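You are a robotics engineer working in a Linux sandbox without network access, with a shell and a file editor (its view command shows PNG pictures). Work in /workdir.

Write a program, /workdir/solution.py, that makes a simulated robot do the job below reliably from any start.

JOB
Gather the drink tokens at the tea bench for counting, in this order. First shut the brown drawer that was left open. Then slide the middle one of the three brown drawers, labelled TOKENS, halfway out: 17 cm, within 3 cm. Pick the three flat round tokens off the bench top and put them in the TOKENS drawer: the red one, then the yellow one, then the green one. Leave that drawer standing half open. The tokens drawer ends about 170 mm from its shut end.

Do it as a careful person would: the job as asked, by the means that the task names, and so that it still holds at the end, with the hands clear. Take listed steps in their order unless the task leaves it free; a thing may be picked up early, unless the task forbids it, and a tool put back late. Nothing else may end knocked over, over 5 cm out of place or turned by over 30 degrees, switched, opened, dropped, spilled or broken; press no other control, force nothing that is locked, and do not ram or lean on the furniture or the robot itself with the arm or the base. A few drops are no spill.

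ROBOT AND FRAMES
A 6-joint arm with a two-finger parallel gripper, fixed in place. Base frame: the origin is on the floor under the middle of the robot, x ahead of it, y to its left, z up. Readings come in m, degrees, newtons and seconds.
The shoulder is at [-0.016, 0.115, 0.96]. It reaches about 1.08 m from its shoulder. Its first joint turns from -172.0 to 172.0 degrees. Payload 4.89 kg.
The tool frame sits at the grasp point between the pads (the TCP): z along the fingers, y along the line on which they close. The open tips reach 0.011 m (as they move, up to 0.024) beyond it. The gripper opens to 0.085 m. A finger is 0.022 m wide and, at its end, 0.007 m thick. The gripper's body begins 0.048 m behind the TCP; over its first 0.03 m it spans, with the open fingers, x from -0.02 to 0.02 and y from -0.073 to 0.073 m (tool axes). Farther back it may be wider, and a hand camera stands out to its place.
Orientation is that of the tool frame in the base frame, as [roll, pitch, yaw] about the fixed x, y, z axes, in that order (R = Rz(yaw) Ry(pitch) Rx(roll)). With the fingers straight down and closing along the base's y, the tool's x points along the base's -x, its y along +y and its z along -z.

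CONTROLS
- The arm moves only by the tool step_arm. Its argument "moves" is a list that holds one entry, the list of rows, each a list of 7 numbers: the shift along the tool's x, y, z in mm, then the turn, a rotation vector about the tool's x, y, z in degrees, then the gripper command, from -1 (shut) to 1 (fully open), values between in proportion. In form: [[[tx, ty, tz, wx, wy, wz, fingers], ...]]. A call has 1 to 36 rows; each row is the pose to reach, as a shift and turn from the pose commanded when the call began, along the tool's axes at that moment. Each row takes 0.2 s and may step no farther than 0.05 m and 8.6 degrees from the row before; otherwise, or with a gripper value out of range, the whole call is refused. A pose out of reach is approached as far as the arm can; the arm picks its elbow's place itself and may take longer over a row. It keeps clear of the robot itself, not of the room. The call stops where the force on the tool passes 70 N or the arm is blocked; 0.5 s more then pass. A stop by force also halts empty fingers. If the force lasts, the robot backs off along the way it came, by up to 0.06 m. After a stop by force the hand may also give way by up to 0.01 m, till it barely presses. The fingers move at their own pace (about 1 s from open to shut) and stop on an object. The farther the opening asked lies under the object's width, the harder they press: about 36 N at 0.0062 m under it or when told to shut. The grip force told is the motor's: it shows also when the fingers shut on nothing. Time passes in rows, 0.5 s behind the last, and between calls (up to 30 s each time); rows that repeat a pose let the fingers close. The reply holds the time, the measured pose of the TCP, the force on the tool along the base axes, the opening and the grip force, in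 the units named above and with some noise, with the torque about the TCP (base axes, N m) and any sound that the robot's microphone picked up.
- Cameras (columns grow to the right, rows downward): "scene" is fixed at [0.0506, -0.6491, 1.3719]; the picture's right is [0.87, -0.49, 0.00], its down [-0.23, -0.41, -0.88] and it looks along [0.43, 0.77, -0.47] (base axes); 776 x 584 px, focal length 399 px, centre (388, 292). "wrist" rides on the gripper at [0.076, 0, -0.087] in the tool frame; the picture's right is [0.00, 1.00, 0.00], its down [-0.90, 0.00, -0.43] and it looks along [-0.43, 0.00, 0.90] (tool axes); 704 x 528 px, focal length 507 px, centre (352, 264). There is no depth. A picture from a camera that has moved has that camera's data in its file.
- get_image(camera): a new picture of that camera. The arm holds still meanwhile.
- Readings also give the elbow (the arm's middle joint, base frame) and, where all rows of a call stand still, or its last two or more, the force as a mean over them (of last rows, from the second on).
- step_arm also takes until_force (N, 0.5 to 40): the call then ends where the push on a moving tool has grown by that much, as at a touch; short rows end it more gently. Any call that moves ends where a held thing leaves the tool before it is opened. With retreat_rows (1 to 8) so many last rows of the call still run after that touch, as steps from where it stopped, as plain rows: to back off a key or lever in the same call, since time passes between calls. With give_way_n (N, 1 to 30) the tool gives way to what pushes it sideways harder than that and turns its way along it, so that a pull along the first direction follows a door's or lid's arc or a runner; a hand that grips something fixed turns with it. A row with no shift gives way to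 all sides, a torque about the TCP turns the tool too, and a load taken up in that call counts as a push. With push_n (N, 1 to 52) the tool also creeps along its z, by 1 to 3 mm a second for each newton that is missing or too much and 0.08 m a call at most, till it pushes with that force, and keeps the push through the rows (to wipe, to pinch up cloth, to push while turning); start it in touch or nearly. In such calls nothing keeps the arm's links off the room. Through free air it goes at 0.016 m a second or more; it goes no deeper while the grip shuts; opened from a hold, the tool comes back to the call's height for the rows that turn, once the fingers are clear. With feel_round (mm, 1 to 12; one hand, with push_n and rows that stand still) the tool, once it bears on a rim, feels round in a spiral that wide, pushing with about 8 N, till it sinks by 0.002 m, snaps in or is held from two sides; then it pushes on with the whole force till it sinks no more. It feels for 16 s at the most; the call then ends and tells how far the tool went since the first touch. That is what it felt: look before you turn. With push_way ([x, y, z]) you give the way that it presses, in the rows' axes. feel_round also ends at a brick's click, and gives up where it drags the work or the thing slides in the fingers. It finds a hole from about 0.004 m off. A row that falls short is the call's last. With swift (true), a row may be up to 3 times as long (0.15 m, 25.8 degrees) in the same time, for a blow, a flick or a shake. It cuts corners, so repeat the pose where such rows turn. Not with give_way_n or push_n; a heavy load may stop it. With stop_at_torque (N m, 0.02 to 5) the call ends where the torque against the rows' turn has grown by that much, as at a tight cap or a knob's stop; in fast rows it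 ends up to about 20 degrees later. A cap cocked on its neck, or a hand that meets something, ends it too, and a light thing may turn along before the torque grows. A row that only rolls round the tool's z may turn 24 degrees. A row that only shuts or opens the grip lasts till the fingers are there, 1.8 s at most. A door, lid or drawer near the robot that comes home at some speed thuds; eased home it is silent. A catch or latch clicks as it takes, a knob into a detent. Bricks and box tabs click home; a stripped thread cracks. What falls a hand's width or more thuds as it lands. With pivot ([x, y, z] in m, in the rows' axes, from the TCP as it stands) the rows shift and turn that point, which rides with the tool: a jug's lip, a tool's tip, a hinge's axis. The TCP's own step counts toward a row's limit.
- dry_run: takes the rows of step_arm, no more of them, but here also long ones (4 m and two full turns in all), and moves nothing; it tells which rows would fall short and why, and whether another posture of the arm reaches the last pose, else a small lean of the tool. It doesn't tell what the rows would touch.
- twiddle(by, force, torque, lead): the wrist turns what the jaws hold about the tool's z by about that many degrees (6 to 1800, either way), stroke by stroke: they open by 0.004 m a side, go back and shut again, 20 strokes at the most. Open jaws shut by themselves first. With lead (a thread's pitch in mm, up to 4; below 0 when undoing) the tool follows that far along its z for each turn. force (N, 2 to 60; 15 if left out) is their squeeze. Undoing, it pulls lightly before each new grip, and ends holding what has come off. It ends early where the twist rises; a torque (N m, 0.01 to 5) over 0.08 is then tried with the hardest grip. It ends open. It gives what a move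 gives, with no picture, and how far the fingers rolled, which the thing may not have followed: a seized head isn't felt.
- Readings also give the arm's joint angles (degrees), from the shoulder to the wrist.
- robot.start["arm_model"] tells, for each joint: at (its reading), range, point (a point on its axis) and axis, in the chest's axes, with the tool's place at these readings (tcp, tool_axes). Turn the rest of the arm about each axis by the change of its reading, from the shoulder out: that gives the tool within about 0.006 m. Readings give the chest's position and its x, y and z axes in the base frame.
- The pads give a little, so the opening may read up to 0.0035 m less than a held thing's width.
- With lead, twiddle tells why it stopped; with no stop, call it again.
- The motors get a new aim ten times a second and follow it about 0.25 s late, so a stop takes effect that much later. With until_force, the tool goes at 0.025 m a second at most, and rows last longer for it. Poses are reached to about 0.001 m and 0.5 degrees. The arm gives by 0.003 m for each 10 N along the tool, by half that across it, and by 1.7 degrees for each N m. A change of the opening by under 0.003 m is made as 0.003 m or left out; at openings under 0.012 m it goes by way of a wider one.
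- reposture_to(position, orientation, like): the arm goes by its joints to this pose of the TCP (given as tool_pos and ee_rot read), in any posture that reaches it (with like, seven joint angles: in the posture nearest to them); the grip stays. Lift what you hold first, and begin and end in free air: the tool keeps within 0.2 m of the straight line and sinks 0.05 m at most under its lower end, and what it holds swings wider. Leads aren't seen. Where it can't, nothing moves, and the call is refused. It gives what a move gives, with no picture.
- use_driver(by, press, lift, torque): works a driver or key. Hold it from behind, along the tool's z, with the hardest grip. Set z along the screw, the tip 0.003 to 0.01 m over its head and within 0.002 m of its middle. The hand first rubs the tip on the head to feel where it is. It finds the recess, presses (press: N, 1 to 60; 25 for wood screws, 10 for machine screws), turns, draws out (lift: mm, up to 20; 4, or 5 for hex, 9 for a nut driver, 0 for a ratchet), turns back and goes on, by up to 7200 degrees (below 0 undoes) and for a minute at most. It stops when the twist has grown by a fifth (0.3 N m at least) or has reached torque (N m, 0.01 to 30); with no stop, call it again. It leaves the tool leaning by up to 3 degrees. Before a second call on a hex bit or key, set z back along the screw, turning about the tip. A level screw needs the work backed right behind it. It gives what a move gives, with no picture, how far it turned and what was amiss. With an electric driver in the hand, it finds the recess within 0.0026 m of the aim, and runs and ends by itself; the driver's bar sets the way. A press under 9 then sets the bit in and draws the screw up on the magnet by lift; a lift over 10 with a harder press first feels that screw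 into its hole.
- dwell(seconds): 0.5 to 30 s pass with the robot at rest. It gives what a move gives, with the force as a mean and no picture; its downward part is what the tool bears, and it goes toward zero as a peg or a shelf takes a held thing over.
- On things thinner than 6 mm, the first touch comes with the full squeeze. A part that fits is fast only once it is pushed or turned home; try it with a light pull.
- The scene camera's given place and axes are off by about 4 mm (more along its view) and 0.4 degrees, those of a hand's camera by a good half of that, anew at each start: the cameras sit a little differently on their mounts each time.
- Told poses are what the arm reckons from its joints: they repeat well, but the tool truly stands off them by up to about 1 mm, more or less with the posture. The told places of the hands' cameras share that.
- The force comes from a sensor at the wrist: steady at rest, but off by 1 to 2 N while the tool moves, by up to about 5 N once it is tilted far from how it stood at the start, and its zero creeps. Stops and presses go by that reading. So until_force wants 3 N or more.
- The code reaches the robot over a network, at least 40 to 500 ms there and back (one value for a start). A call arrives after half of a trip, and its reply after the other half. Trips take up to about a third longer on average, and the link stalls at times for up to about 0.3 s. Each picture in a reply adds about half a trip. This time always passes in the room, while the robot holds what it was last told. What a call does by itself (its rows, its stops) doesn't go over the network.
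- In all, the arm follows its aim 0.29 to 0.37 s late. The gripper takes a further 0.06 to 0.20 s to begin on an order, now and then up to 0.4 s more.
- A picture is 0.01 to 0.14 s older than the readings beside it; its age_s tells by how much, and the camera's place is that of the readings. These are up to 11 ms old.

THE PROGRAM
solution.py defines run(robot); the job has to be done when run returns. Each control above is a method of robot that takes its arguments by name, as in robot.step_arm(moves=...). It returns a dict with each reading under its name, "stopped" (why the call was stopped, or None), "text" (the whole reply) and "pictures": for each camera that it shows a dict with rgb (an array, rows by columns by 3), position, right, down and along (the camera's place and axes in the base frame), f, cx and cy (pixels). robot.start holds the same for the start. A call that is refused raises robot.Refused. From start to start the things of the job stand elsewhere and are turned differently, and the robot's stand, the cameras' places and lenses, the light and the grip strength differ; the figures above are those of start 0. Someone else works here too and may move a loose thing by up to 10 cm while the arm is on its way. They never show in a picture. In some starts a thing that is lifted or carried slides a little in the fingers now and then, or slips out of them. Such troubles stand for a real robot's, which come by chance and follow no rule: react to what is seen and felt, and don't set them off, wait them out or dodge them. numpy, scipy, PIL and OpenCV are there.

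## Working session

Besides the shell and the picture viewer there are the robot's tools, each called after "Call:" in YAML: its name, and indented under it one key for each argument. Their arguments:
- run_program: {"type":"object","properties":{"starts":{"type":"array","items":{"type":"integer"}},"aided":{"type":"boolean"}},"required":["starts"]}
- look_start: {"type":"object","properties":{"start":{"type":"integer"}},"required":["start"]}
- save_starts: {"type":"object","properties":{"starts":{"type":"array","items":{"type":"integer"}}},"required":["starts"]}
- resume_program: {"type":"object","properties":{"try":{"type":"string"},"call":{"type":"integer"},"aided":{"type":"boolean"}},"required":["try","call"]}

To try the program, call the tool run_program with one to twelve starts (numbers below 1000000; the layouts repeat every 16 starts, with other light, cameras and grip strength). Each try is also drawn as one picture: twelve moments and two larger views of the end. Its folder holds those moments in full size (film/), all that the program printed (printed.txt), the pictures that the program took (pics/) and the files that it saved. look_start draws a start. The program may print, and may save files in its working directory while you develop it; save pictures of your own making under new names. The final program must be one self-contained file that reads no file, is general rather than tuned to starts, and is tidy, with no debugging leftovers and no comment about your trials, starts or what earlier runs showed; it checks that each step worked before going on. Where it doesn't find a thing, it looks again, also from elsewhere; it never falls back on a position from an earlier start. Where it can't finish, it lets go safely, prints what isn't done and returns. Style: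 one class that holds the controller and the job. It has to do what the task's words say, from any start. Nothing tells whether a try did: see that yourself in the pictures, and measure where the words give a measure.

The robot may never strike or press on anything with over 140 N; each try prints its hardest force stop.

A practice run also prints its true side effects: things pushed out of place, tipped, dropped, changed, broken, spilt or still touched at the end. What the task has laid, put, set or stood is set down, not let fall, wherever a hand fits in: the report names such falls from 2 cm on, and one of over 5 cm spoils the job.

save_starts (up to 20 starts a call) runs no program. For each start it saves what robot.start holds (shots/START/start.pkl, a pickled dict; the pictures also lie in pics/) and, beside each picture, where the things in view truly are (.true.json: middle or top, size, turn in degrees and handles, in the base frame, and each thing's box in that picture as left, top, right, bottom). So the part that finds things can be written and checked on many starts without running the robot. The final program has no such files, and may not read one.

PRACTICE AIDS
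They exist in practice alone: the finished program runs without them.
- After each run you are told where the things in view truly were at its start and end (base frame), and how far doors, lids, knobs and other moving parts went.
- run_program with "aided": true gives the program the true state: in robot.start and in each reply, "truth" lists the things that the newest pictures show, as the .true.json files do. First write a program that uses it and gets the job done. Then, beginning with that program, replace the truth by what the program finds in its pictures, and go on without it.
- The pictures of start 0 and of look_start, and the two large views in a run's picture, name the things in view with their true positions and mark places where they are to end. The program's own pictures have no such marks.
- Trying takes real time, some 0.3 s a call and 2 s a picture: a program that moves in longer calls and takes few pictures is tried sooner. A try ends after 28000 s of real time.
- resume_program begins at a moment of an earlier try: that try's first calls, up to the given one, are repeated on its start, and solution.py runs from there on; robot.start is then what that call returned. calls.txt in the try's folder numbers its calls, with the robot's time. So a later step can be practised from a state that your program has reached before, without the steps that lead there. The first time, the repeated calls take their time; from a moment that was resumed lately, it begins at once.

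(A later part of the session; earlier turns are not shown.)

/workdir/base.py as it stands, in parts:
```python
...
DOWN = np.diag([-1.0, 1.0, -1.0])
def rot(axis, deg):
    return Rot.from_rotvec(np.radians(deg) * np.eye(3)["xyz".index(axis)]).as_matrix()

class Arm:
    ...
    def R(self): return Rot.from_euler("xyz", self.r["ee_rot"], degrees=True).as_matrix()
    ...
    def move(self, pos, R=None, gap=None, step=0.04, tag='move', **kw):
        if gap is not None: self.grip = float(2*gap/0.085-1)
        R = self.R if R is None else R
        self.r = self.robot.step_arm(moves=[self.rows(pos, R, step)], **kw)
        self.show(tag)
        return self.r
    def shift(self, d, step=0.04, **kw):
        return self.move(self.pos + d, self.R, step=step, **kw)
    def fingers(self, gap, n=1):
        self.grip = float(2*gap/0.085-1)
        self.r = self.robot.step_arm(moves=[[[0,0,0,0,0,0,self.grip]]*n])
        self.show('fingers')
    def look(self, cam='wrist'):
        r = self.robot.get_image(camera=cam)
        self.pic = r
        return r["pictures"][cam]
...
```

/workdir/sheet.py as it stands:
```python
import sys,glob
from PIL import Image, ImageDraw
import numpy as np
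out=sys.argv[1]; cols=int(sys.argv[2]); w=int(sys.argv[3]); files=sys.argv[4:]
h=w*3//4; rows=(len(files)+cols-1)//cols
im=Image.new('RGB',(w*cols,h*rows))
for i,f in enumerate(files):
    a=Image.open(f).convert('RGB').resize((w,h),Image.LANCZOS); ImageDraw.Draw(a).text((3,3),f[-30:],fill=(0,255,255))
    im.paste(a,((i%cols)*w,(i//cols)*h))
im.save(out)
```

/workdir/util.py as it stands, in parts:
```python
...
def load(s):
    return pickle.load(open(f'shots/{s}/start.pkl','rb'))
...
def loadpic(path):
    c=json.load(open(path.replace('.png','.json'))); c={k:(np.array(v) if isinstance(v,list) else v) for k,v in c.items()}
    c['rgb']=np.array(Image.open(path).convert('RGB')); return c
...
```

```bash
cd /workdir && ls && cat base.py && cat ex5.py && cat util.py
```

```text
base.py
dp.py
dp2.py
ex1.py
ex2.py
ex3.py
ex4.py
ex5.py
hand.py
ov.py
pics
runs
sheet.py
shots
slot.py
solution.py
start0
util.py
import numpy as np
from scipy.spatial.transform import Rotation as Rot

DOWN = np.diag([-1.0, 1.0, -1.0])
def rot(axis, deg):
    return Rot.from_rotvec(np.radians(deg) * np.eye(3)["xyz".index(axis)]).as_matrix()

class Arm:
    def __init__(self, robot):
        self.robot = robot
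        self.r = robot.start
        self.grip = 2*min(self.r["finger_gap"],0.085)/0.085-1
    @property
    def pos(self): return np.array(self.r["tool_pos"])
    @property
    def R(self): return Rot.from_euler("xyz", self.r["ee_rot"], degrees=True).as_matrix()
    def show(self, tag):
        r = self.r
        print(tag, 't', r["clock"], r["tool_pos"], r["ee_rot"], 'F', r["force"], 'T', r["ft_torque"], 'gap', r["finger_gap"], r["grip_force"], 'q', r["joint angles"], 'STOP', r["stopped"], list(r["pictures"]))
    def rows(self, pos, R, step=0.04, turn=8.0):
        p0, R0 = self.pos, self.R
        d = R0.T @ (np.array(pos) - p0)
        w = Rot.from_matrix(R0.T @ R).as_rotvec(degrees=True)
        n = int(max(1, np.ceil(np.linalg.norm(d) / step), np.ceil(np.linalg.norm(w) / turn)))
        n = min(n, 36)
        return [[*map(float, d * 1000 * k / n), *map(float, w * k / n), self.grip] for k in range(1, n + 1)]
    def move(self, pos, R=None, gap=None, step=0.04, tag='move', **kw):
        if gap is not None: self.grip = float(2*gap/0.085-1)
        R = self.R if R is None else R
        self.r = self.robot.step_arm(moves=[self.rows(pos, R, step)], **kw)
        self.show(tag)
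        return self.r
    def shift(self, d, step=0.04, **kw):
        return self.move(self.pos + d, self.R, step=step, **kw)
    def fingers(self, gap, n=1):
        self.grip = float(2*gap/0.085-1)
        self.r = self.robot.step_arm(moves=[[[0,0,0,0,0,0,self.grip]]*n])
        self.show('fingers')
    def look(self, cam='wrist'):
        r = self.robot.get_image(camera=cam)
        self.pic = r
        return r["pictures"][cam]
    def path(self, poses, tag='path', **kw):
        p0, R0 = self.pos, self.R
        rows = [[*map(float, R0.T @ (np.array(p) - p0) * 1000), *map(float, Rot.from_matrix(R0.T @ R).as_rotvec(degrees=True)), self.grip] for p, R in poses]
        self.r = self.robot.step_arm(moves=[rows], **kw)
        self.show(tag)
    def dry(self, poses):
        p0, R0 = self.pos, self.R
        rows = [[*map(float, R0.T @ (np.array(p) - p0) * 1000), *map(float, Rot.from_matrix(R0.T @ R).as_rotvec(degrees=True)), 0.0] for p, R in poses]
        return self.robot.dry_run(moves=[rows])
import json
SLOT = [(0.96, 38, -0.068), (0.87, 38, -0.068), (0.85, 38, -0.068), (0.83, 38, -0.068), (0.81, 38, -0.066), (0.803, 45, -0.063), (0.797, 54, -0.058), (0.79, 60, -0.054), (0.78, 62, -0.053), (0.76, 62, -0.053)]
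def grasp(al, psi): return rot('y', -al) @ DOWN @ rot('z', 90) @ rot('y', psi)
def run(robot):
    a = Arm(robot)
    T = {t['name']: t for t in robot.start['truth']}
    hs = np.array(T['spoons drawer']['handles'][0]); ht = np.array(T['tokens drawer']['handles'][0])
    toks = sorted([t['centre'] for t in robot.start['truth'] if t['name'] == 'drink token' and t['centre'][2] > 0.9], key=lambda c: -c[1])
    log = []
    def look(tag):
        p = a.look(); log.append(dict(tag=tag, position=list(map(float, p['position'])), truth=a.pic['truth']))
        json.dump(log, open('log.json', 'w'))
        return a.pic['truth']
    for y, yaw in ((-0.38, -15), (-0.21, -15), (-0.04, 0), (0.13, 0), (0.30, 0)):
        a.move([0.37, y, 1.10], rot('z', yaw) @ rot('y', -20) @ DOWN); look('survey')
    G = grasp(52, 0)
    a.move(hs - 0.10 * G[:, 2] + [0, 0, 0.15], G, gap=0.03)
    a.move(hs - 0.10 * G[:, 2], G); look('pre spoons')
    a.move(hs - 0.008 * G[:, 2], G, until_force=6)
    a.fingers(0.0)
    a.shift([0.06, 0, 0], step=0.012, tag='PUSH')
    a.shift([0.06, 0, 0], step=0.012, tag='PUSH')
    a.shift([0.05, 0, 0], step=0.003, until_force=20, tag='HOME')
    a.fingers(0.03)
    a.shift(-0.10 * G[:, 2]); look('post spoons')
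    G = grasp(52, 30)
    a.move(ht - 0.10 * G[:, 2], G); look('pre tokens')
    a.move(ht + 0.01 * G[:, 2], G, step=0.01, until_force=5, tag='FRONT')
    a.move(ht - 0.008 * G[:, 2], G)
    a.fingers(0.0)
    a.shift([-0.02, 0, 0], step=0.005, tag='PULL')
    a.shift([-0.165, 0, 0], step=0.012, tag='PULL')
    a.fingers(0.03)
    a.shift(-0.06 * G[:, 2])
    a.move([a.pos[0], a.pos[1], 1.0], DOWN, gap=0.085)
    edge = ht[0] - 0.010
    over = lambda: (a.move([edge - 0.11, ht[1], 1.02], rot('y', 10) @ DOWN, gap=0.085), look('over'))
    over()
    for dy in (0.2, 0, -0.2):
        a.move([edge + 0.0, ht[1] + dy, 1.13], rot('y', -5) @ DOWN); look('sweep')
    for tok, dy, lean in zip(toks, (-0.0635, 0.0435, 0.162), (0, 0, 8)):
        y = ht[1] + dy
        def near(tr):
            c = [t['centre'] for t in tr if t['name'] == 'drink token' and t['centre'][2] > 0.9]
            c = min(c, key=lambda c: np.linalg.norm(np.array(c) - tok)) if c else tok
            if np.linalg.norm(np.array(c) - tok) > 0.003: print('MOVED', tok, c)
            return c
        a.move([tok[0] - 0.05, tok[1], 1.02], DOWN, gap=0.085); tok = near(look('near'))
        a.move([*tok[:2], 0.96], DOWN, gap=0.05); tok = near(look('hover'))
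        a.move([*tok[:2], 0.95], DOWN)
        a.shift([0, 0, -0.02], step=0.002, until_force=4, tag='TOUCH')
        a.shift([0, 0, 0.002]); tok = near(look('down'))
        a.fingers(0.0)
        a.shift([0, 0, 0.012], step=0.005); look('held')
        poses = [(np.array([edge + x, y, z]), rot('x', lean) @ rot('z', th) @ DOWN) for z, th, x in SLOT]
        a.move([edge + 0.035, y, 0.957], poses[0][1], step=0.03); look('held')
        if a.r['finger_gap'] < 0.02: print('LOST', a.r['text']); a.shift([0, 0, 0.08], gap=0.085); look('lost'); continue
        a.move(*poses[0], step=0.025)
        a.move(*poses[1], step=0.025)
        a.path(poses[2:] + [(poses[-1][0] - [0, 0, 0.003 * k], poses[-1][1]) for k in range(1, 8)], until_force=4, tag='FLOOR')
        if a.r['finger_gap'] < 0.02: print('LOST', a.r['text'])
        a.shift([0, 0, 0.001])
        a.fingers(0.04)
        a.path([p for p in poses[:0:-1] if p[0][2] > a.pos[2]], until_force=6)
        a.move(*poses[0])
        over()
import pickle, json, numpy as np
from PIL import Image
def load(s):
    return pickle.load(open(f'shots/{s}/start.pkl','rb'))
def ray(c,u,v):
    return np.array(c['along'])+(u-c['cx'])/c['f']*np.array(c['right'])+(v-c['cy'])/c['f']*np.array(c['down'])
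def hit(c,u,v,ax,val):
    r=ray(c,u,v); p=np.array(c['position']); return p+r*(val-p[ax])/r[ax]
def proj(c,P):
    d=np.array(P)-np.array(c['position']); z=d@np.array(c['along'])
    return np.stack([c['cx']+c['f']*(d@np.array(c['right']))/z, c['cy']+c['f']*(d@np.array(c['down']))/z],-1)
def loadpic(path):
    c=json.load(open(path.replace('.png','.json'))); c={k:(np.array(v) if isinstance(v,list) else v) for k,v in c.items()}
    c['rgb']=np.array(Image.open(path).convert('RGB')); return c
def crop(c,box,scale=4,gamma=0.6):
    a=c['rgb'][box[1]:box[3],box[0]:box[2]]
    a=(255*(a/255.)**gamma).astype(np.uint8)
    return Image.fromarray(a).resize((a.shape[1]*scale,a.shape[0]*scale),Image.BICUBIC)
```

```bash
cd /workdir && ls runs/006_start7 runs/006_start7/pics | head -120 && cat runs/006_start7/printed.txt | cut -c1-260
```

```text
runs/006_start7:
calls.txt
film
film.png
log.json
pics
printed.txt
solution.py

runs/006_start7/pics:
000_scene.json
000_scene.png
000_wrist.json
000_wrist.png
002_wrist.json
002_wrist.png
004_wrist.json
004_wrist.png
007_wrist.json
007_wrist.png
009_wrist.json
009_wrist.png
011_wrist.json
011_wrist.png
015_wrist.json
015_wrist.png
026_wrist.json
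026_wrist.png
029_wrist.json
029_wrist.png
042_wrist.json
042_wrist.png
044_wrist.json
044_wrist.png
047_wrist.json
047_wrist.png
049_wrist.json
049_wrist.png
052_wrist.json
052_wrist.png
054_wrist.json
054_wrist.png
059_wrist.json
059_wrist.png
062_wrist.json
062_wrist.png
065_wrist.json
065_wrist.png
067_wrist.json
067_wrist.png
070_wrist.json
070_wrist.png
072_wrist.json
072_wrist.png
077_wrist.json
077_wrist.png
080_wrist.json
080_wrist.png
083_wrist.json
083_wrist.png
move t 1.6 [0.37, -0.3792, 1.1] [179.9, 19.9, 164.8] F [-0.3, -0.3, -0.5] T [0.04, -0.05, 0.02] gap 0.0851 0.2 q [-75.6, -10.9, 0.0, 110.7, 109.9, 72.8, -58.9] STOP None []
move t 4.0 [0.3696, -0.2107, 1.0995] [-179.7, 20.1, 165.3] F [0.1, -0.5, -1.0] T [0.07, -0.03, 0.0] gap 0.0851 0.0 q [-66.2, -31.8, 0.0, 124.2, 105.5, 74.6, -49.7] STOP None []
move t 6.4 [0.3701, -0.0399, 1.1008] [-179.8, 20.0, 179.8] F [-0.1, 0.4, -0.5] T [-0.02, -0.04, -0.03] gap 0.0851 0.1 q [-45.2, -44.7, 0.0, 128.7, 98.6, 76.1, -43.2] STOP None []
move t 8.7 [0.3691, 0.1302, 1.1009] [179.8, 20.1, 180.0] F [-0.1, -0.3, -0.3] T [0.04, -0.03, 0.02] gap 0.0851 0.0 q [-1.2, -38.2, 0.0, 128.2, 110.1, 89.4, -1.1] STOP None []
move t 11.1 [0.3702, 0.2999, 1.1] [179.8, 20.1, 180.0] F [0.1, -0.5, -0.5] T [0.07, -0.02, 0.01] gap 0.0851 0.0 q [31.9, -17.9, 0.0, 117.8, 117.1, 100.3, 30.3] STOP None []
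move t 14.8 [0.4205, 0.2708, 0.9741] [128.3, -0.1, 90.1] F [1.6, 0.4, -0.4] T [-0.03, 0.13, -0.06] gap 0.0304 0.0 q [32.9, 2.1, 0.0, 146.2, 195.1, 115.1, 111.9] STOP None []
move t 16.6 [0.4217, 0.2711, 0.8235] [127.8, -0.1, 90.1] F [0.9, -0.1, 0.2] T [0.03, 0.15, 0.0] gap 0.0304 0.1 q [33.0, 39.7, 0.0, 147.5, 234.5, 115.4, 111.7] STOP None []
move t 21.7 [0.4941, 0.2703, 0.7668] [128.0, 0.2, 89.8] F [0.2, 0.3, -0.1] T [-0.02, 0.05, -0.06] gap 0.0304 0.1 q [26.5, 50.8, 0.0, 137.5, 237.1, 110.9, 107.1] STOP None []
fingers t 23.4 [0.4946, 0.27, 0.7676] [127.9, 0.3, 89.9] F [1.9, 0.1, 3.1] T [-0.07, 0.09, 0.07] gap 0.0095 37.8 q [26.5, 50.8, 0.0, 137.4, 237.2, 110.9, 106.8] STOP None []
PUSH t 25.6 [0.5531, 0.2702, 0.7677] [128.0, 0.4, 90.0] F [-1.9, 0.7, 4.1] T [-0.3, 0.04, -0.2] gap 0.0095 37.5 q [22.7, 50.2, 0.0, 130.9, 230.8, 108.0, 104.1] STOP None []
PUSH t 27.5 [0.6128, 0.27, 0.7675] [128.0, 0.5, 90.0] F [-1.7, -0.7, 2.8] T [-0.18, -0.04, -0.09] gap 0.0095 37.7 q [19.6, 50.6, 0.0, 123.5, 224.5, 105.6, 102.0] STOP None []
HOME t 31.3 [0.6451, 0.27, 0.7677] [128.2, 0.5, 90.0] F [-0.3, -0.2, -0.6] T [-0.18, -0.07, -0.15] gap 0.0095 38.2 q [18.2, 51.1, 0.0, 119.3, 220.7, 104.5, 101.2] STOP stopped in row 15: the force on the tool changed by as much as was asked; the commanded pose
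fingers t 32.8 [0.645, 0.2699, 0.7667] [127.8, 0.1, 90.0] F [0.6, 0.1, -0.9] T [-0.01, -0.01, -0.04] gap 0.0304 0.2 q [18.1, 51.5, 0.0, 119.3, 221.5, 104.3, 101.3] STOP None []
move t 34.4 [0.567, 0.2701, 0.8279] [127.8, 0.1, 90.1] F [0.9, 0.6, 0.3] T [-0.02, 0.16, -0.1] gap 0.0304 0.1 q [21.7, 39.6, 0.0, 131.9, 221.6, 107.0, 103.6] STOP None []
move t 38.3 [0.5793, -0.23, 0.8178] [124.3, -17.8, 114.2] F [2.6, 1.8, 2.2] T [-0.29, 0.45, -0.06] gap 0.0304 0.0 q [-60.3, 31.4, 0.0, 124.6, 146.4, 32.9, 9.8] STOP None []
FRONT t 44.0 [0.6477, -0.18, 0.7625] [124.0, -18.0, 114.3] F [1.2, 1.6, 1.8] T [-0.24, 0.51, 0.08] gap 0.0301 0.1 q [-50.5, 45.0, 0.0, 120.1, 170.5, 32.3, 27.9] STOP stopped in row 12: the force on the tool changed by as much as was asked; the commanded pose n
move t 45.2 [0.645, -0.1854, 0.767] [124.0, -18.1, 114.8] F [2.8, 1.1, 1.7] T [-0.19, 0.42, 0.05] gap 0.0304 0.1 q [-51.1, 44.0, 0.0, 120.0, 167.6, 32.2, 25.8] STOP None []
fingers t 46.9 [0.6452, -0.1854, 0.7673] [124.1, -17.8, 115.0] F [4.5, 0.7, 3.6] T [-0.43, 0.41, -0.19] gap 0.0095 38.2 q [-51.0, 43.8, 0.0, 119.9, 167.3, 32.3, 25.5] STOP None []
PULL t 48.9 [0.6249, -0.1854, 0.7673] [124.0, -17.7, 115.0] F [4.9, 0.0, 1.6] T [-0.17, 0.4, 0.48] gap 0.0095 37.5 q [-52.9, 42.4, 0.0, 122.8, 166.0, 32.2, 22.0] STOP None []
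PULL t 52.6 [0.4598, -0.1855, 0.7669] [124.2, -17.6, 114.8] F [5.1, -6.2, -3.8] T [-0.22, 0.37, 0.32] gap 0.0095 38.4 q [-72.8, 29.6, 0.0, 141.0, 143.2, 37.1, -12.1] STOP None []
fingers t 55.0 [0.4596, -0.1855, 0.7669] [124.2, -17.6, 114.8] F [2.9, 0.7, 1.8] T [-0.17, 0.43, 0.08] gap 0.0304 0.0 q [-72.8, 29.6, 0.0, 141.0, 143.1, 37.2, -12.1] STOP None []
move t 56.4 [0.4187, -0.2137, 0.7999] [124.3, -17.8, 114.4] F [2.9, 1.2, 1.8] T [-0.22, 0.44, 0.03] gap 0.0304 0.0 q [-80.2, 20.9, 0.0, 139.9, 125.7, 40.9, -21.5] STOP None []
move t 59.8 [0.4188, -0.2144, 1.0004] [179.8, 0.0, -179.8] F [-0.1, -0.3, -0.5] T [0.04, 0.0, -0.03] gap 0.0851 0.0 q [-49.6, -9.6, 0.0, 119.9, 110.1, 89.9, -49.8] STOP None []
move t 61.5 [0.5302, -0.1805, 1.0188] [179.9, -10.2, -179.9] F [0.1, -0.9, 0.1] T [0.11, 0.01, -0.03] gap 0.0851 0.0 q [-33.7, 7.0, 0.0, 99.3, 97.8, 95.6, -33.3] STOP None []
move t 64.2 [0.6403, 0.02, 1.1301] [-179.8, 4.9, 180.0] F [-0.4, -0.2, 0.0] T [0.05, -0.05, 0.0] gap 0.0851 0.1 q [-11.7, 7.1, 0.0, 85.7, 97.6, 89.2, -11.7] STOP None []
move t 66.8 [0.6394, -0.1804, 1.1305] [180.0, 5.0, -180.0] F [-0.2, -0.2, -0.5] T [0.02, -0.01, -0.02] gap 0.0851 0.1 q [-31.1, 10.8, 0.0, 81.1, 96.2, 87.4, -31.0] STOP None []
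move t 69.3 [0.6391, -0.38, 1.1291] [179.6, 5.3, 179.9] F [-0.2, 0.7, -0.3] T [-0.09, 0.0, -0.01] gap 0.0851 0.0 q [-45.9, 23.6, 0.0, 64.3, 91.3, 86.0, -45.7] STOP None []
move t 72.7 [0.6444, 0.0038, 1.0184] [-179.6, 0.1, 179.7] F [-0.6, -0.7, -0.2] T [0.1, -0.09, -0.02] gap 0.0851 0.1 q [-12.7, 12.7, 0.0, 94.3, 107.2, 90.4, -12.5] STOP None []
move t 74.4 [0.694, 0.0043, 0.9595] [179.9, -0.3, -179.7] F [0.2, 0.0, 0.3] T [-0.01, 0.02, 0.0] gap 0.0504 0.1 q [-11.8, 22.0, 0.0, 90.7, 112.5, 90.0, -12.1] STOP None []
move t 76.0 [0.694, 0.0042, 0.9507] [-179.8, 0.1, 179.9] F [-0.2, -0.3, 0.4] T [0.06, -0.01, 0.02] gap 0.0504 0.1 q [-11.8, 22.3, 0.0, 91.9, 114.4, 90.2, -11.6] STOP None []
TOUCH t 78.2 [0.6938, 0.0039, 0.9418] [-179.9, 0.0, 179.9] F [0.0, -0.2, 1.1] T [0.04, -0.02, 0.0] gap 0.0504 0.3 q [-11.8, 22.9, 0.0, 92.5, 115.4, 90.1, -11.7] STOP stopped in row 7: the force on the tool changed by as much as was asked; the commanded pose no
move t 79.3 [0.6939, 0.004, 0.9441] [-179.9, 0.0, 179.9] F [0.0, 0.2, -0.1] T [-0.03, 0.01, -0.01] gap 0.0504 0.1 q [-11.8, 22.7, 0.0, 92.3, 115.1, 90.1, -11.7] STOP None []
fingers t 81.5 [0.6939, 0.0041, 0.9445] [-179.9, 0.1, 179.9] F [0.4, 0.7, 1.5] T [0.04, 0.06, 0.0] gap 0.0317 37.9 q [-11.8, 22.7, 0.0, 92.3, 115.1, 90.0, -11.7] STOP None []
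move t 83.0 [0.6937, 0.0039, 0.9553] [-179.9, 0.0, 179.9] F [0.0, -0.1, -0.1] T [0.02, 0.01, -0.03] gap 0.0317 38.2 q [-11.8, 22.1, 0.0, 91.4, 113.6, 90.1, -11.7] STOP None []
move t 85.3 [0.6841, -0.131, 0.9565] [179.9, 0.0, -159.6] F [0.3, 0.0, 0.1] T [0.0, 0.07, 0.0] gap 0.0 31.0 q [-24.0, 22.6, 0.0, 90.5, 113.0, 89.9, -44.4] STOP stopped in row 5: the held thing left the tool; the commanded pose is now the measured one []
LOST clock: 85.3
tool_pos: [0.6841, -0.131, 0.9565]
ee_rot: [179.9, 0.0, -159.6]
force: [0.3, 0.0, 0.1]
ft_torque: [0.0, 0.07, 0.0]
finger_gap: 0.0
grip_force: 31.0
joint angles: [-24.0, 22.6, 0.0, 90.5, 113.0, 89.9, -44.4]
elbow: [0.2119, -0.06, 1.352]
joints allow a turn about the tool's z of: [220.0, -130.0]
chest position: [-0.0001, 0.0, 0.9599]
chest axes: [[1.0, -0.0001, 0.0], [0.0001, 1.0, 0.0], [0.0, 0.0, 1.0]]
stopped in row 5: the held thing left the tool; the commanded pose is now the measured one
move t 87.1 [0.684, -0.131, 1.0365] [179.9, -0.1, -159.6] F [-0.1, 0.5, -0.4] T [-0.05, -0.01, -0.02] gap 0.068 0.1 q [-24.0, 19.3, 0.0, 82.8, 101.9, 90.0, -44.4] STOP None []
move t 89.1 [0.708, -0.1279, 1.0198] [179.9, -0.2, -179.8] F [-0.6, 0.2, 0.3] T [-0.04, -0.08, -0.01] gap 0.0851 0.1 q [-22.9, 22.9, 0.0, 80.2, 103.0, 90.0, -23.1] STOP None []
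move t 90.8 [0.7582, -0.1281, 0.9604] [-179.9, 0.1, 179.8] F [-0.2, -0.1, 0.7] T [0.01, -0.02, 0.0] gap 0.0504 0.0 q [-21.3, 31.7, 0.0, 76.1, 107.9, 90.0, -21.1] STOP None []
move t 92.3 [0.7581, -0.128, 0.9505] [-180.0, 0.3, 179.8] F [0.0, -0.1, 0.4] T [0.02, 0.0, 0.02] gap 0.0504 0.0 q [-21.3, 32.0, 0.0, 77.0, 109.3, 89.9, -21.1] STOP None []
TOUCH t 94.5 [0.7585, -0.128, 0.9419] [-180.0, 0.2, 179.8] F [-0.3, 0.0, 1.3] T [0.0, -0.04, 0.0] gap 0.0504 0.1 q [-21.3, 32.5, 0.0, 77.7, 110.4, 89.9, -21.1] STOP stopped in row 7: the force on the tool changed by as much as was asked; the commanded pose now
move t 95.7 [0.7585, -0.1279, 0.9441] [-180.0, 0.3, 179.8] F [-0.3, -0.3, 0.4] T [0.05, -0.03, -0.01] gap 0.0504 0.0 q [-21.3, 32.4, 0.0, 77.5, 110.2, 89.9, -21.1] STOP None []
fingers t 97.8 [0.7583, -0.1278, 0.9445] [-180.0, 0.3, 179.8] F [-0.3, 0.1, 1.5] T [0.0, 0.0, -0.01] gap 0.0317 38.1 q [-21.3, 32.3, 0.0, 77.5, 110.1, 89.9, -21.1] STOP None []
move t 99.3 [0.7583, -0.1279, 0.9557] [-180.0, 0.3, 179.8] F [-0.5, 0.1, -0.7] T [0.0, -0.05, -0.02] gap 0.0317 37.6 q [-21.3, 31.8, 0.0, 76.6, 108.7, 89.9, -21.1] STOP None []
move t 102.0 [0.675, -0.1371, 0.9572] [180.0, 0.0, -141.7] F [0.6, -0.5, 0.4] T [0.1, 0.1, 0.0] gap 0.0317 37.7 q [-24.8, 21.6, 0.0, 91.9, 113.4, 90.0, -63.1] STOP None []
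move t 104.5 [0.5722, -0.1361, 0.9602] [179.8, -0.2, -142.2] F [0.1, -0.3, 0.3] T [0.06, 0.02, -0.02] gap 0.0 30.6 q [-29.5, 8.7, 0.0, 108.2, 116.7, 90.1, -67.3] STOP stopped in row 5: the held thing left the tool; the commanded pose is now the measured one []
move t 106.3 [0.5722, -0.136, 0.8697] [179.8, -0.1, -142.2] F [-0.3, -0.3, 0.7] T [0.04, -0.04, 0.0] gap 0.0 30.5 q [-29.5, 16.0, 0.0, 114.9, 130.7, 90.1, -67.3] STOP None []
Traceback (most recent call last):
  File "solution.py", line 111, in run
    a.path(poses[2:] + [(poses[-1][0] - [0, 0, 0.003 * k], poses[-1][1]) for k in range(1, 8)], until_force=4, tag='FLOOR')
    ~~~~~~^^^^^^^^^^^^^^^^^^^^^^^^^^^^^^^^^^^^^^^^^^^^^^^^^^^^^^^^^^^^^^^^^^^^^^^^^^^^^^^^^^^^^^^^^^^^^^^^^^^^^^^^^^^^^^^^^
  File "solution.py", line 46, in path
    self.r = self.robot.step_arm(moves=[rows], **kw)
             ~~~~~~~~~~~~~~~~~~~^^^^^^^^^^^^^^^^^^^^
Refused: row 5 steps farther than a row can; nothing moved
```

```bash
cd /workdir && python3 sheet.py /tmp/s7.png 3 600 runs/006_start7/pics/0{59,62,65,67,77,80,83}_wrist.png && cat runs/006_start7/calls.txt | tail -35 | cut -c1-200; grep -c . runs/006_start*/printed.txt; grep -H "left the tool" runs/006_start*/printed.txt | cut -c1-200
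```

```text
35 64.5 s get_image
36 66.8 s step_arm
37 67.1 s get_image
38 69.3 s step_arm
39 69.6 s get_image
40 72.7 s step_arm
41 73.0 s get_image
42 74.4 s step_arm
43 74.7 s get_image
44 76.0 s step_arm
45 78.2 s step_arm
46 79.3 s step_arm
47 79.6 s get_image
48 81.5 s step_arm
49 83.0 s step_arm
50 83.3 s get_image
51 85.3 s step_arm
52 85.6 s get_image
53 87.1 s step_arm
54 87.3 s get_image
55 89.1 s step_arm
56 89.3 s get_image
57 90.8 s step_arm
58 91.0 s get_image
59 92.3 s step_arm
60 94.5 s step_arm
61 95.7 s step_arm
62 95.9 s get_image
63 97.8 s step_arm
64 99.3 s step_arm
65 99.6 s get_image
66 102.0 s step_arm
67 102.2 s get_image
68 104.5 s step_arm
69 106.3 s step_arm
runs/006_start1/printed.txt:54
runs/006_start2/printed.txt:55
runs/006_start3/printed.txt:56
runs/006_start4/printed.txt:54
runs/006_start5/printed.txt:54
runs/006_start6/printed.txt:54
runs/006_start7/printed.txt:76
runs/006_start8/printed.txt:54
runs/006_start7/printed.txt:move t 85.3 [0.6841, -0.131, 0.9565] [179.9, 0.0, -159.6] F [0.3, 0.0, 0.1] T [0.0, 0.07, 0.0] gap 0.0 31.0 q [-24.0, 22.6, 0.0, 90.5, 113.0, 89.9, -44.4] STOP stopped in r
runs/006_start7/printed.txt:stopped in row 5: the held thing left the tool; the commanded pose is now the measured one
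runs/006_start7/printed.txt:move t 104.5 [0.5722, -0.1361, 0.9602] [179.8, -0.2, -142.2] F [0.1, -0.3, 0.3] T [0.06, 0.02, -0.02] gap 0.0 30.6 q [-29.5, 8.7, 0.0, 108.2, 116.7, 90.1, -67.3] STOP stopp
```

View /tmp/s7.png

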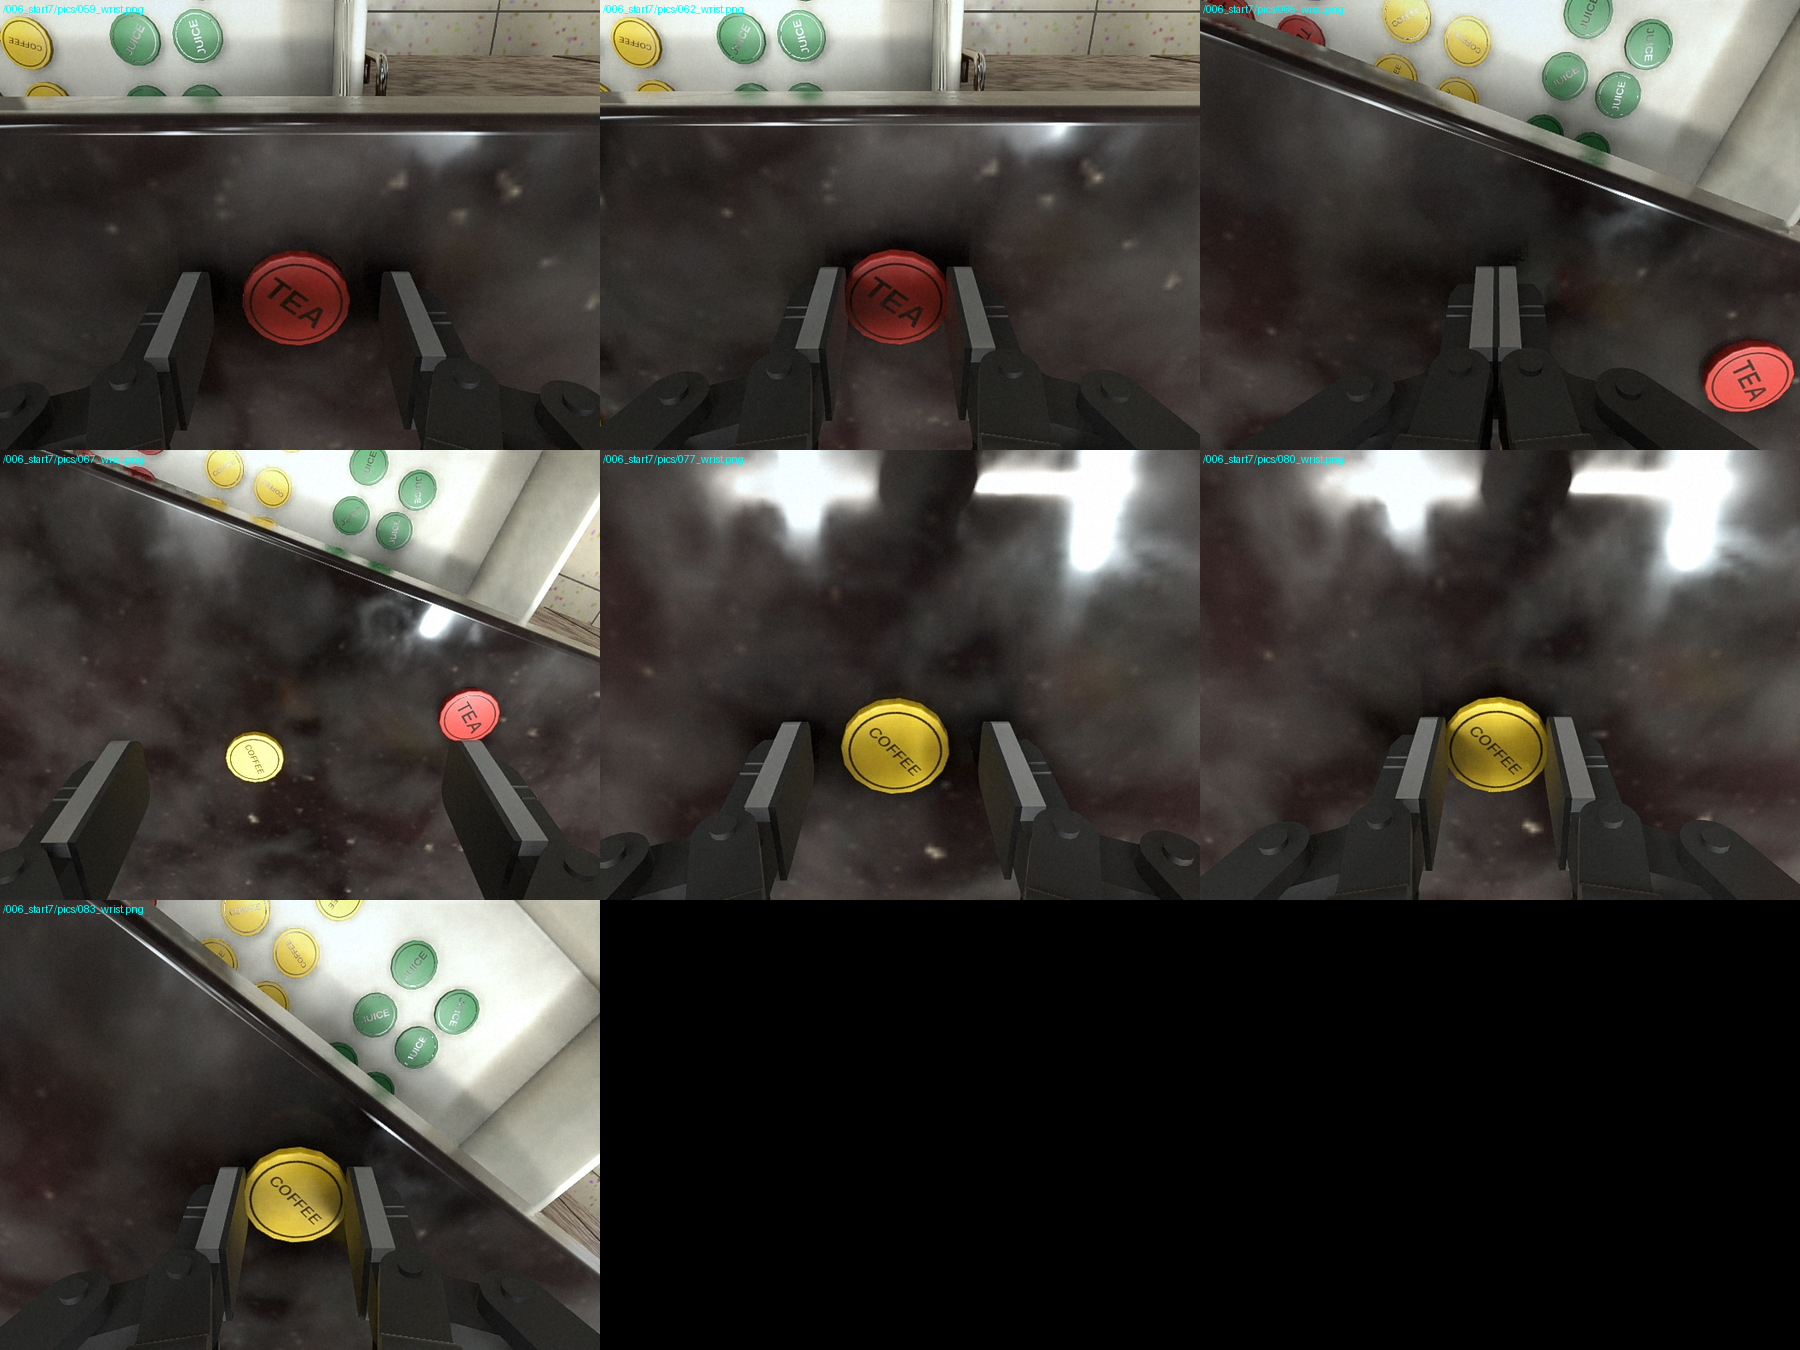

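```bash
cd /workdir && cat > /tmp/h.py <<'E'
import json,numpy as np,glob
from util import *
for s in range(1,9):
    L=json.load(open(f'runs/006_start{s}/log.json'))
    pics=sorted(glob.glob(f'runs/006_start{s}/pics/*_wrist.png'))[1:]
    for l,p in zip(L,pics):
        if l['tag'] in('held','down'):
            c=loadpic(p)
            # tool frame from the camera
            Rt=np.stack([-0.903*c['down']-0.43*c['along'],c['right'],-0.43*c['down']+0.903*c['along']],1)
            tcp=c['position']-Rt@np.array([0.076,0,-0.087])
            t=min([t for t in l['truth'] if t['name']=='drink token'],key=lambda t:np.linalg.norm(np.array(t['centre'])-tcp))
            print(s,l['tag'],np.round(tcp,4),np.round(Rt.T@(np.array(t['centre'])-tcp)*1000,1),t['size'],t['centre'])
E
PYTHONPATH=. python3 /tmp/h.py; grep -hE "^(PUSH|HOME|FRONT|PULL)" runs/006_start*/printed.txt | awk '{print $1,$4,$5,$6,$10,$11,$12,$13,$19,$20}' | head -60
```

```text
1 down [ 0.7194 -0.0428  0.943 ] [ 1.5 -1.2 21. ] [0.032, 0.032, 0.004] [0.718, -0.044, 0.922]
1 held [ 0.7196 -0.0428  0.9545] [ 1.6 -1.3 21.5] [0.032, 0.032, 0.004] [0.718, -0.044, 0.933]
1 held [ 0.6759 -0.2924  0.9582] [ 2.5 -0.1 21.2] [0.032, 0.032, 0.004] [0.674, -0.294, 0.937]
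2 down [ 0.6904 -0.0729  0.9429] [ 0.6  2.  20.9] [0.032, 0.032, 0.004] [0.69, -0.071, 0.922]
2 held [ 0.6905 -0.0726  0.955 ] [ 0.6  1.6 21. ] [0.032, 0.032, 0.004] [0.69, -0.071, 0.934]
2 held [ 0.6759 -0.295   0.9567] [ 0.2  1.3 21.7] [0.032, 0.032, 0.004] [0.675, -0.294, 0.935]
3 down [ 0.7348 -0.0112  0.9432] [-2.2 -2.7 21.2] [0.032, 0.032, 0.004] [0.737, -0.014, 0.922]
3 held [ 0.7342 -0.0113  0.955 ] [-1.8 -1.6 22. ] [0.032, 0.032, 0.004] [0.736, -0.013, 0.933]
3 held [ 0.6756 -0.2418  0.9569] [-0.3 -1.7 21.9] [0.032, 0.032, 0.004] [0.677, -0.243, 0.935]
4 down [ 0.8249 -0.0358  0.9432] [-0.1  1.9 21.2] [0.032, 0.032, 0.004] [0.825, -0.034, 0.922]
4 held [ 0.825  -0.0357  0.955 ] [ 0.1  1.7 22. ] [0.032, 0.032, 0.004] [0.825, -0.034, 0.933]
4 held [ 0.7254 -0.2951  0.9577] [-1.1  1.8 21.7] [0.032, 0.032, 0.004] [0.725, -0.293, 0.936]
5 down [0.7649 0.003  0.9433] [ 0.8 -1.  21.3] [0.032, 0.032, 0.004] [0.764, 0.002, 0.922]
5 held [0.765  0.0029 0.955 ] [ 1.1 -0.9 22. ] [0.032, 0.032, 0.004] [0.764, 0.002, 0.933]
5 held [ 0.6772 -0.2433  0.958 ] [ 1.2  0.3 22. ] [0.032, 0.032, 0.004] [0.676, -0.244, 0.936]
6 down [0.7777 0.0257 0.9429] [-0.3 -1.8 20.9] [0.032, 0.032, 0.004] [0.778, 0.024, 0.922]
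6 held [0.7774 0.0257 0.9549] [-0.5 -1.8 21.9] [0.032, 0.032, 0.004] [0.778, 0.024, 0.933]
6 held [ 0.774  -0.1913  0.9577] [ 0.3 -2.  21.7] [0.032, 0.032, 0.004] [0.775, -0.193, 0.936]
7 down [0.6931 0.0048 0.944 ] [-0.8 -0.7 22. ] [0.032, 0.032, 0.004] [0.694, 0.004, 0.922]
7 held [0.6931 0.0044 0.9555] [-0.9 -0.3 22.5] [0.032, 0.032, 0.004] [0.694, 0.004, 0.933]
7 held [ 0.6833 -0.13    0.9566] [-70.8 -24.2  34.4] [0.032, 0.032, 0.004] [0.758, -0.128, 0.922]
7 down [ 0.7577 -0.1271  0.9441] [-0.2 -0.9 22.1] [0.032, 0.032, 0.004] [0.758, -0.128, 0.922]
7 held [ 0.7575 -0.1272  0.9557] [-0.3 -0.8 22.7] [0.032, 0.032, 0.004] [0.758, -0.128, 0.933]
7 held [ 0.6739 -0.136   0.957 ] [ 0.6 -0.9 22. ] [0.032, 0.032, 0.004] [0.674, -0.137, 0.935]
8 down [ 0.7815 -0.0904  0.9429] [-0.4  1.4 21. ] [0.032, 0.032, 0.004] [0.782, -0.089, 0.922]
8 held [ 0.7814 -0.0907  0.9549] [-0.5  0.7 21.9] [0.032, 0.032, 0.004] [0.782, -0.09, 0.933]
8 held [ 0.7238 -0.2938  0.9575] [-0.1 -0.3 21.5] [0.032, 0.032, 0.004] [0.724, -0.294, 0.936]
PUSH [0.5529, 0.2203, 0.7666] F [-2.1, 1.4, -0.4] 0.0096 34.4
PUSH [0.6131, 0.2207, 0.7667] F [-2.1, 3.6, -0.5] 0.0096 35.0
HOME [0.6439, 0.2203, 0.7666] F [-0.8, 3.3, 0.0] 0.0096 34.9
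FRONT [0.6471, -0.2324, 0.7644] F [0.1, 1.7, -1.2] 0.0304 0.0
PULL [0.626, -0.2337, 0.7664] F [4.1, 3.1, -0.3] 0.0096 34.3
PULL [0.4604, -0.2339, 0.7664] F [2.6, 3.9, -1.8] 0.0096 34.8
PUSH [0.5544, 0.2209, 0.7664] F [-4.2, -2.0, 0.4] 0.0097 29.8
PUSH [0.6142, 0.2208, 0.7666] F [-3.8, -2.9, 0.9] 0.0097 29.6
HOME [0.6443, 0.221, 0.7665] F [-4.5, -0.5, 1.6] 0.0097 30.5
FRONT [0.6468, -0.2314, 0.7633] F [-4.8, 1.3, 1.9] 0.0299 0.0
PULL [0.6272, -0.2343, 0.7664] F [3.9, 1.3, 2.0] 0.0097 29.8
PULL [0.4605, -0.234, 0.7665] F [-0.1, 2.9, -2.2] 0.0097 29.9
PUSH [0.5536, 0.271, 0.7674] F [-2.5, 3.7, 3.4] 0.0097 24.0
PUSH [0.6129, 0.2709, 0.7671] F [-3.4, 4.4, 4.8] 0.0097 23.5
HOME [0.6445, 0.271, 0.7669] F [-0.5, 1.4, 2.6] 0.0097 23.6
FRONT [0.647, -0.181, 0.7642] F [-4.7, 4.2, 1.7] 0.0299 0.0
PULL [0.6261, -0.1849, 0.767] F [3.0, 1.6, 4.2] 0.0097 23.7
PULL [0.4597, -0.1851, 0.7669] F [1.3, -1.0, 2.1] 0.0097 23.8
PUSH [0.6022, 0.2206, 0.7675] F [-3.8, -1.2, 4.1] 0.0096 41.1
PUSH [0.6626, 0.2205, 0.7675] F [-2.7, -1.3, 1.9] 0.0096 41.0
HOME [0.6936, 0.2204, 0.7674] F [-1.8, -2.3, 3.3] 0.0096 40.8
FRONT [0.697, -0.2321, 0.7636] F [-2.5, -2.1, -0.2] 0.0299 0.0
PULL [0.675, -0.2346, 0.7664] F [0.9, -5.1, -0.1] 0.0096 40.6
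PULL [0.5097, -0.2342, 0.7666] F [0.3, -8.9, -0.4] 0.0096 40.8
PUSH [0.5529, 0.2715, 0.7672] F [-3.3, 1.3, -0.4] 0.0097 25.9
PUSH [0.6132, 0.2716, 0.7674] F [-3.3, 2.9, 0.1] 0.0097 26.0
HOME [0.6441, 0.2713, 0.7671] F [-3.6, 1.0, -0.1] 0.0097 25.6
FRONT [0.647, -0.1811, 0.763] F [-2.3, -1.4, 0.1] 0.0304 0.1
PULL [0.6263, -0.1846, 0.7664] F [2.6, -2.3, 0.3] 0.0097 26.0
PULL [0.4608, -0.1844, 0.7667] F [1.1, -3.7, -5.0] 0.0097 25.8
PUSH [0.6525, 0.3207, 0.7674] F [-2.1, 0.8, 0.2] 0.0095 44.2
PUSH [0.7127, 0.3208, 0.7674] F [-2.2, 1.8, 0.5] 0.0095 45.2
HOME [0.7436, 0.3208, 0.7675] F [-1.1, -0.6, 0.3] 0.0095 43.7
FRONT [0.7467, -0.1323, 0.7642] F [-1.3, -0.1, -1.1] 0.03 0.0
PULL [0.7257, -0.1346, 0.7663] F [2.2, -1.1, -0.7] 0.0095 43.7
PULL [0.5604, -0.1344, 0.7664] F [1.9, -6.3, -0.9] 0.0095 43.9
PUSH [0.5531, 0.2702, 0.7677] F [-1.9, 0.7, 4.1] 0.0095 37.5
PUSH [0.6128, 0.27, 0.7675] F [-1.7, -0.7, 2.8] 0.0095 37.7
HOME [0.6451, 0.27, 0.7677] F [-0.3, -0.2, -0.6] 0.0095 38.2
FRONT [0.6477, -0.18, 0.7625] F [1.2, 1.6, 1.8] 0.0301 0.1
PULL [0.6249, -0.1854, 0.7673] F [4.9, 0.0, 1.6] 0.0095 37.5
PULL [0.4598, -0.1855, 0.7669] F [5.1, -6.2, -3.8] 0.0095 38.4
PUSH [0.6025, 0.2211, 0.7676] F [-0.7, 0.9, 0.5] 0.0097 23.2
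PUSH [0.6634, 0.2209, 0.7675] F [-0.9, -0.4, -0.2] 0.0097 22.7
HOME [0.6934, 0.2211, 0.7675] F [-0.4, -1.5, 0.0] 0.0097 23.0
FRONT [0.6973, -0.2312, 0.7631] F [-2.4, 0.9, -0.2] 0.03 0.1
PULL [0.6753, -0.2348, 0.767] F [2.9, -0.5, 0.0] 0.0097 22.6
PULL [0.5104, -0.2349, 0.7668] F [1.8, -2.9, 0.2] 0.0097 22.9
```

```bash
cd /workdir && cat > ex6.py <<'E'
def run(robot):
    a = Arm(robot); a.show = lambda tag: None
    def state(tag):
        a.look()
        t = min([t for t in a.pic['truth'] if t['name']=='drink token'], key=lambda t: np.linalg.norm(np.array(t['centre'])-a.pos))
        print(tag, a.r['clock'], np.round(a.pos,4), 'rel', np.round(a.R.T@(np.array(t['centre'])-a.pos)*1000,1), a.r['finger_gap'], a.r['force'], a.r['stopped'])
    state('start')
    a.fingers(0.0); state('shut')
    a.shift([0, 0, 0.016], step=0.005); state('lifted')
    a.move([0.675, -0.2435, 0.957], rot('z',38)@DOWN, step=0.03); state('carried')
    if a.r['finger_gap'] < 0.02: return
    a.move([0.572, -0.2435, 0.96], rot('z',38)@DOWN, step=0.025); state('slot')
    a.move([0.572, -0.2435, 0.87], rot('z',38)@DOWN, step=0.025); state('slot')
E
cat base.py ex6.py > solution.py
```

```text
(no output)
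```

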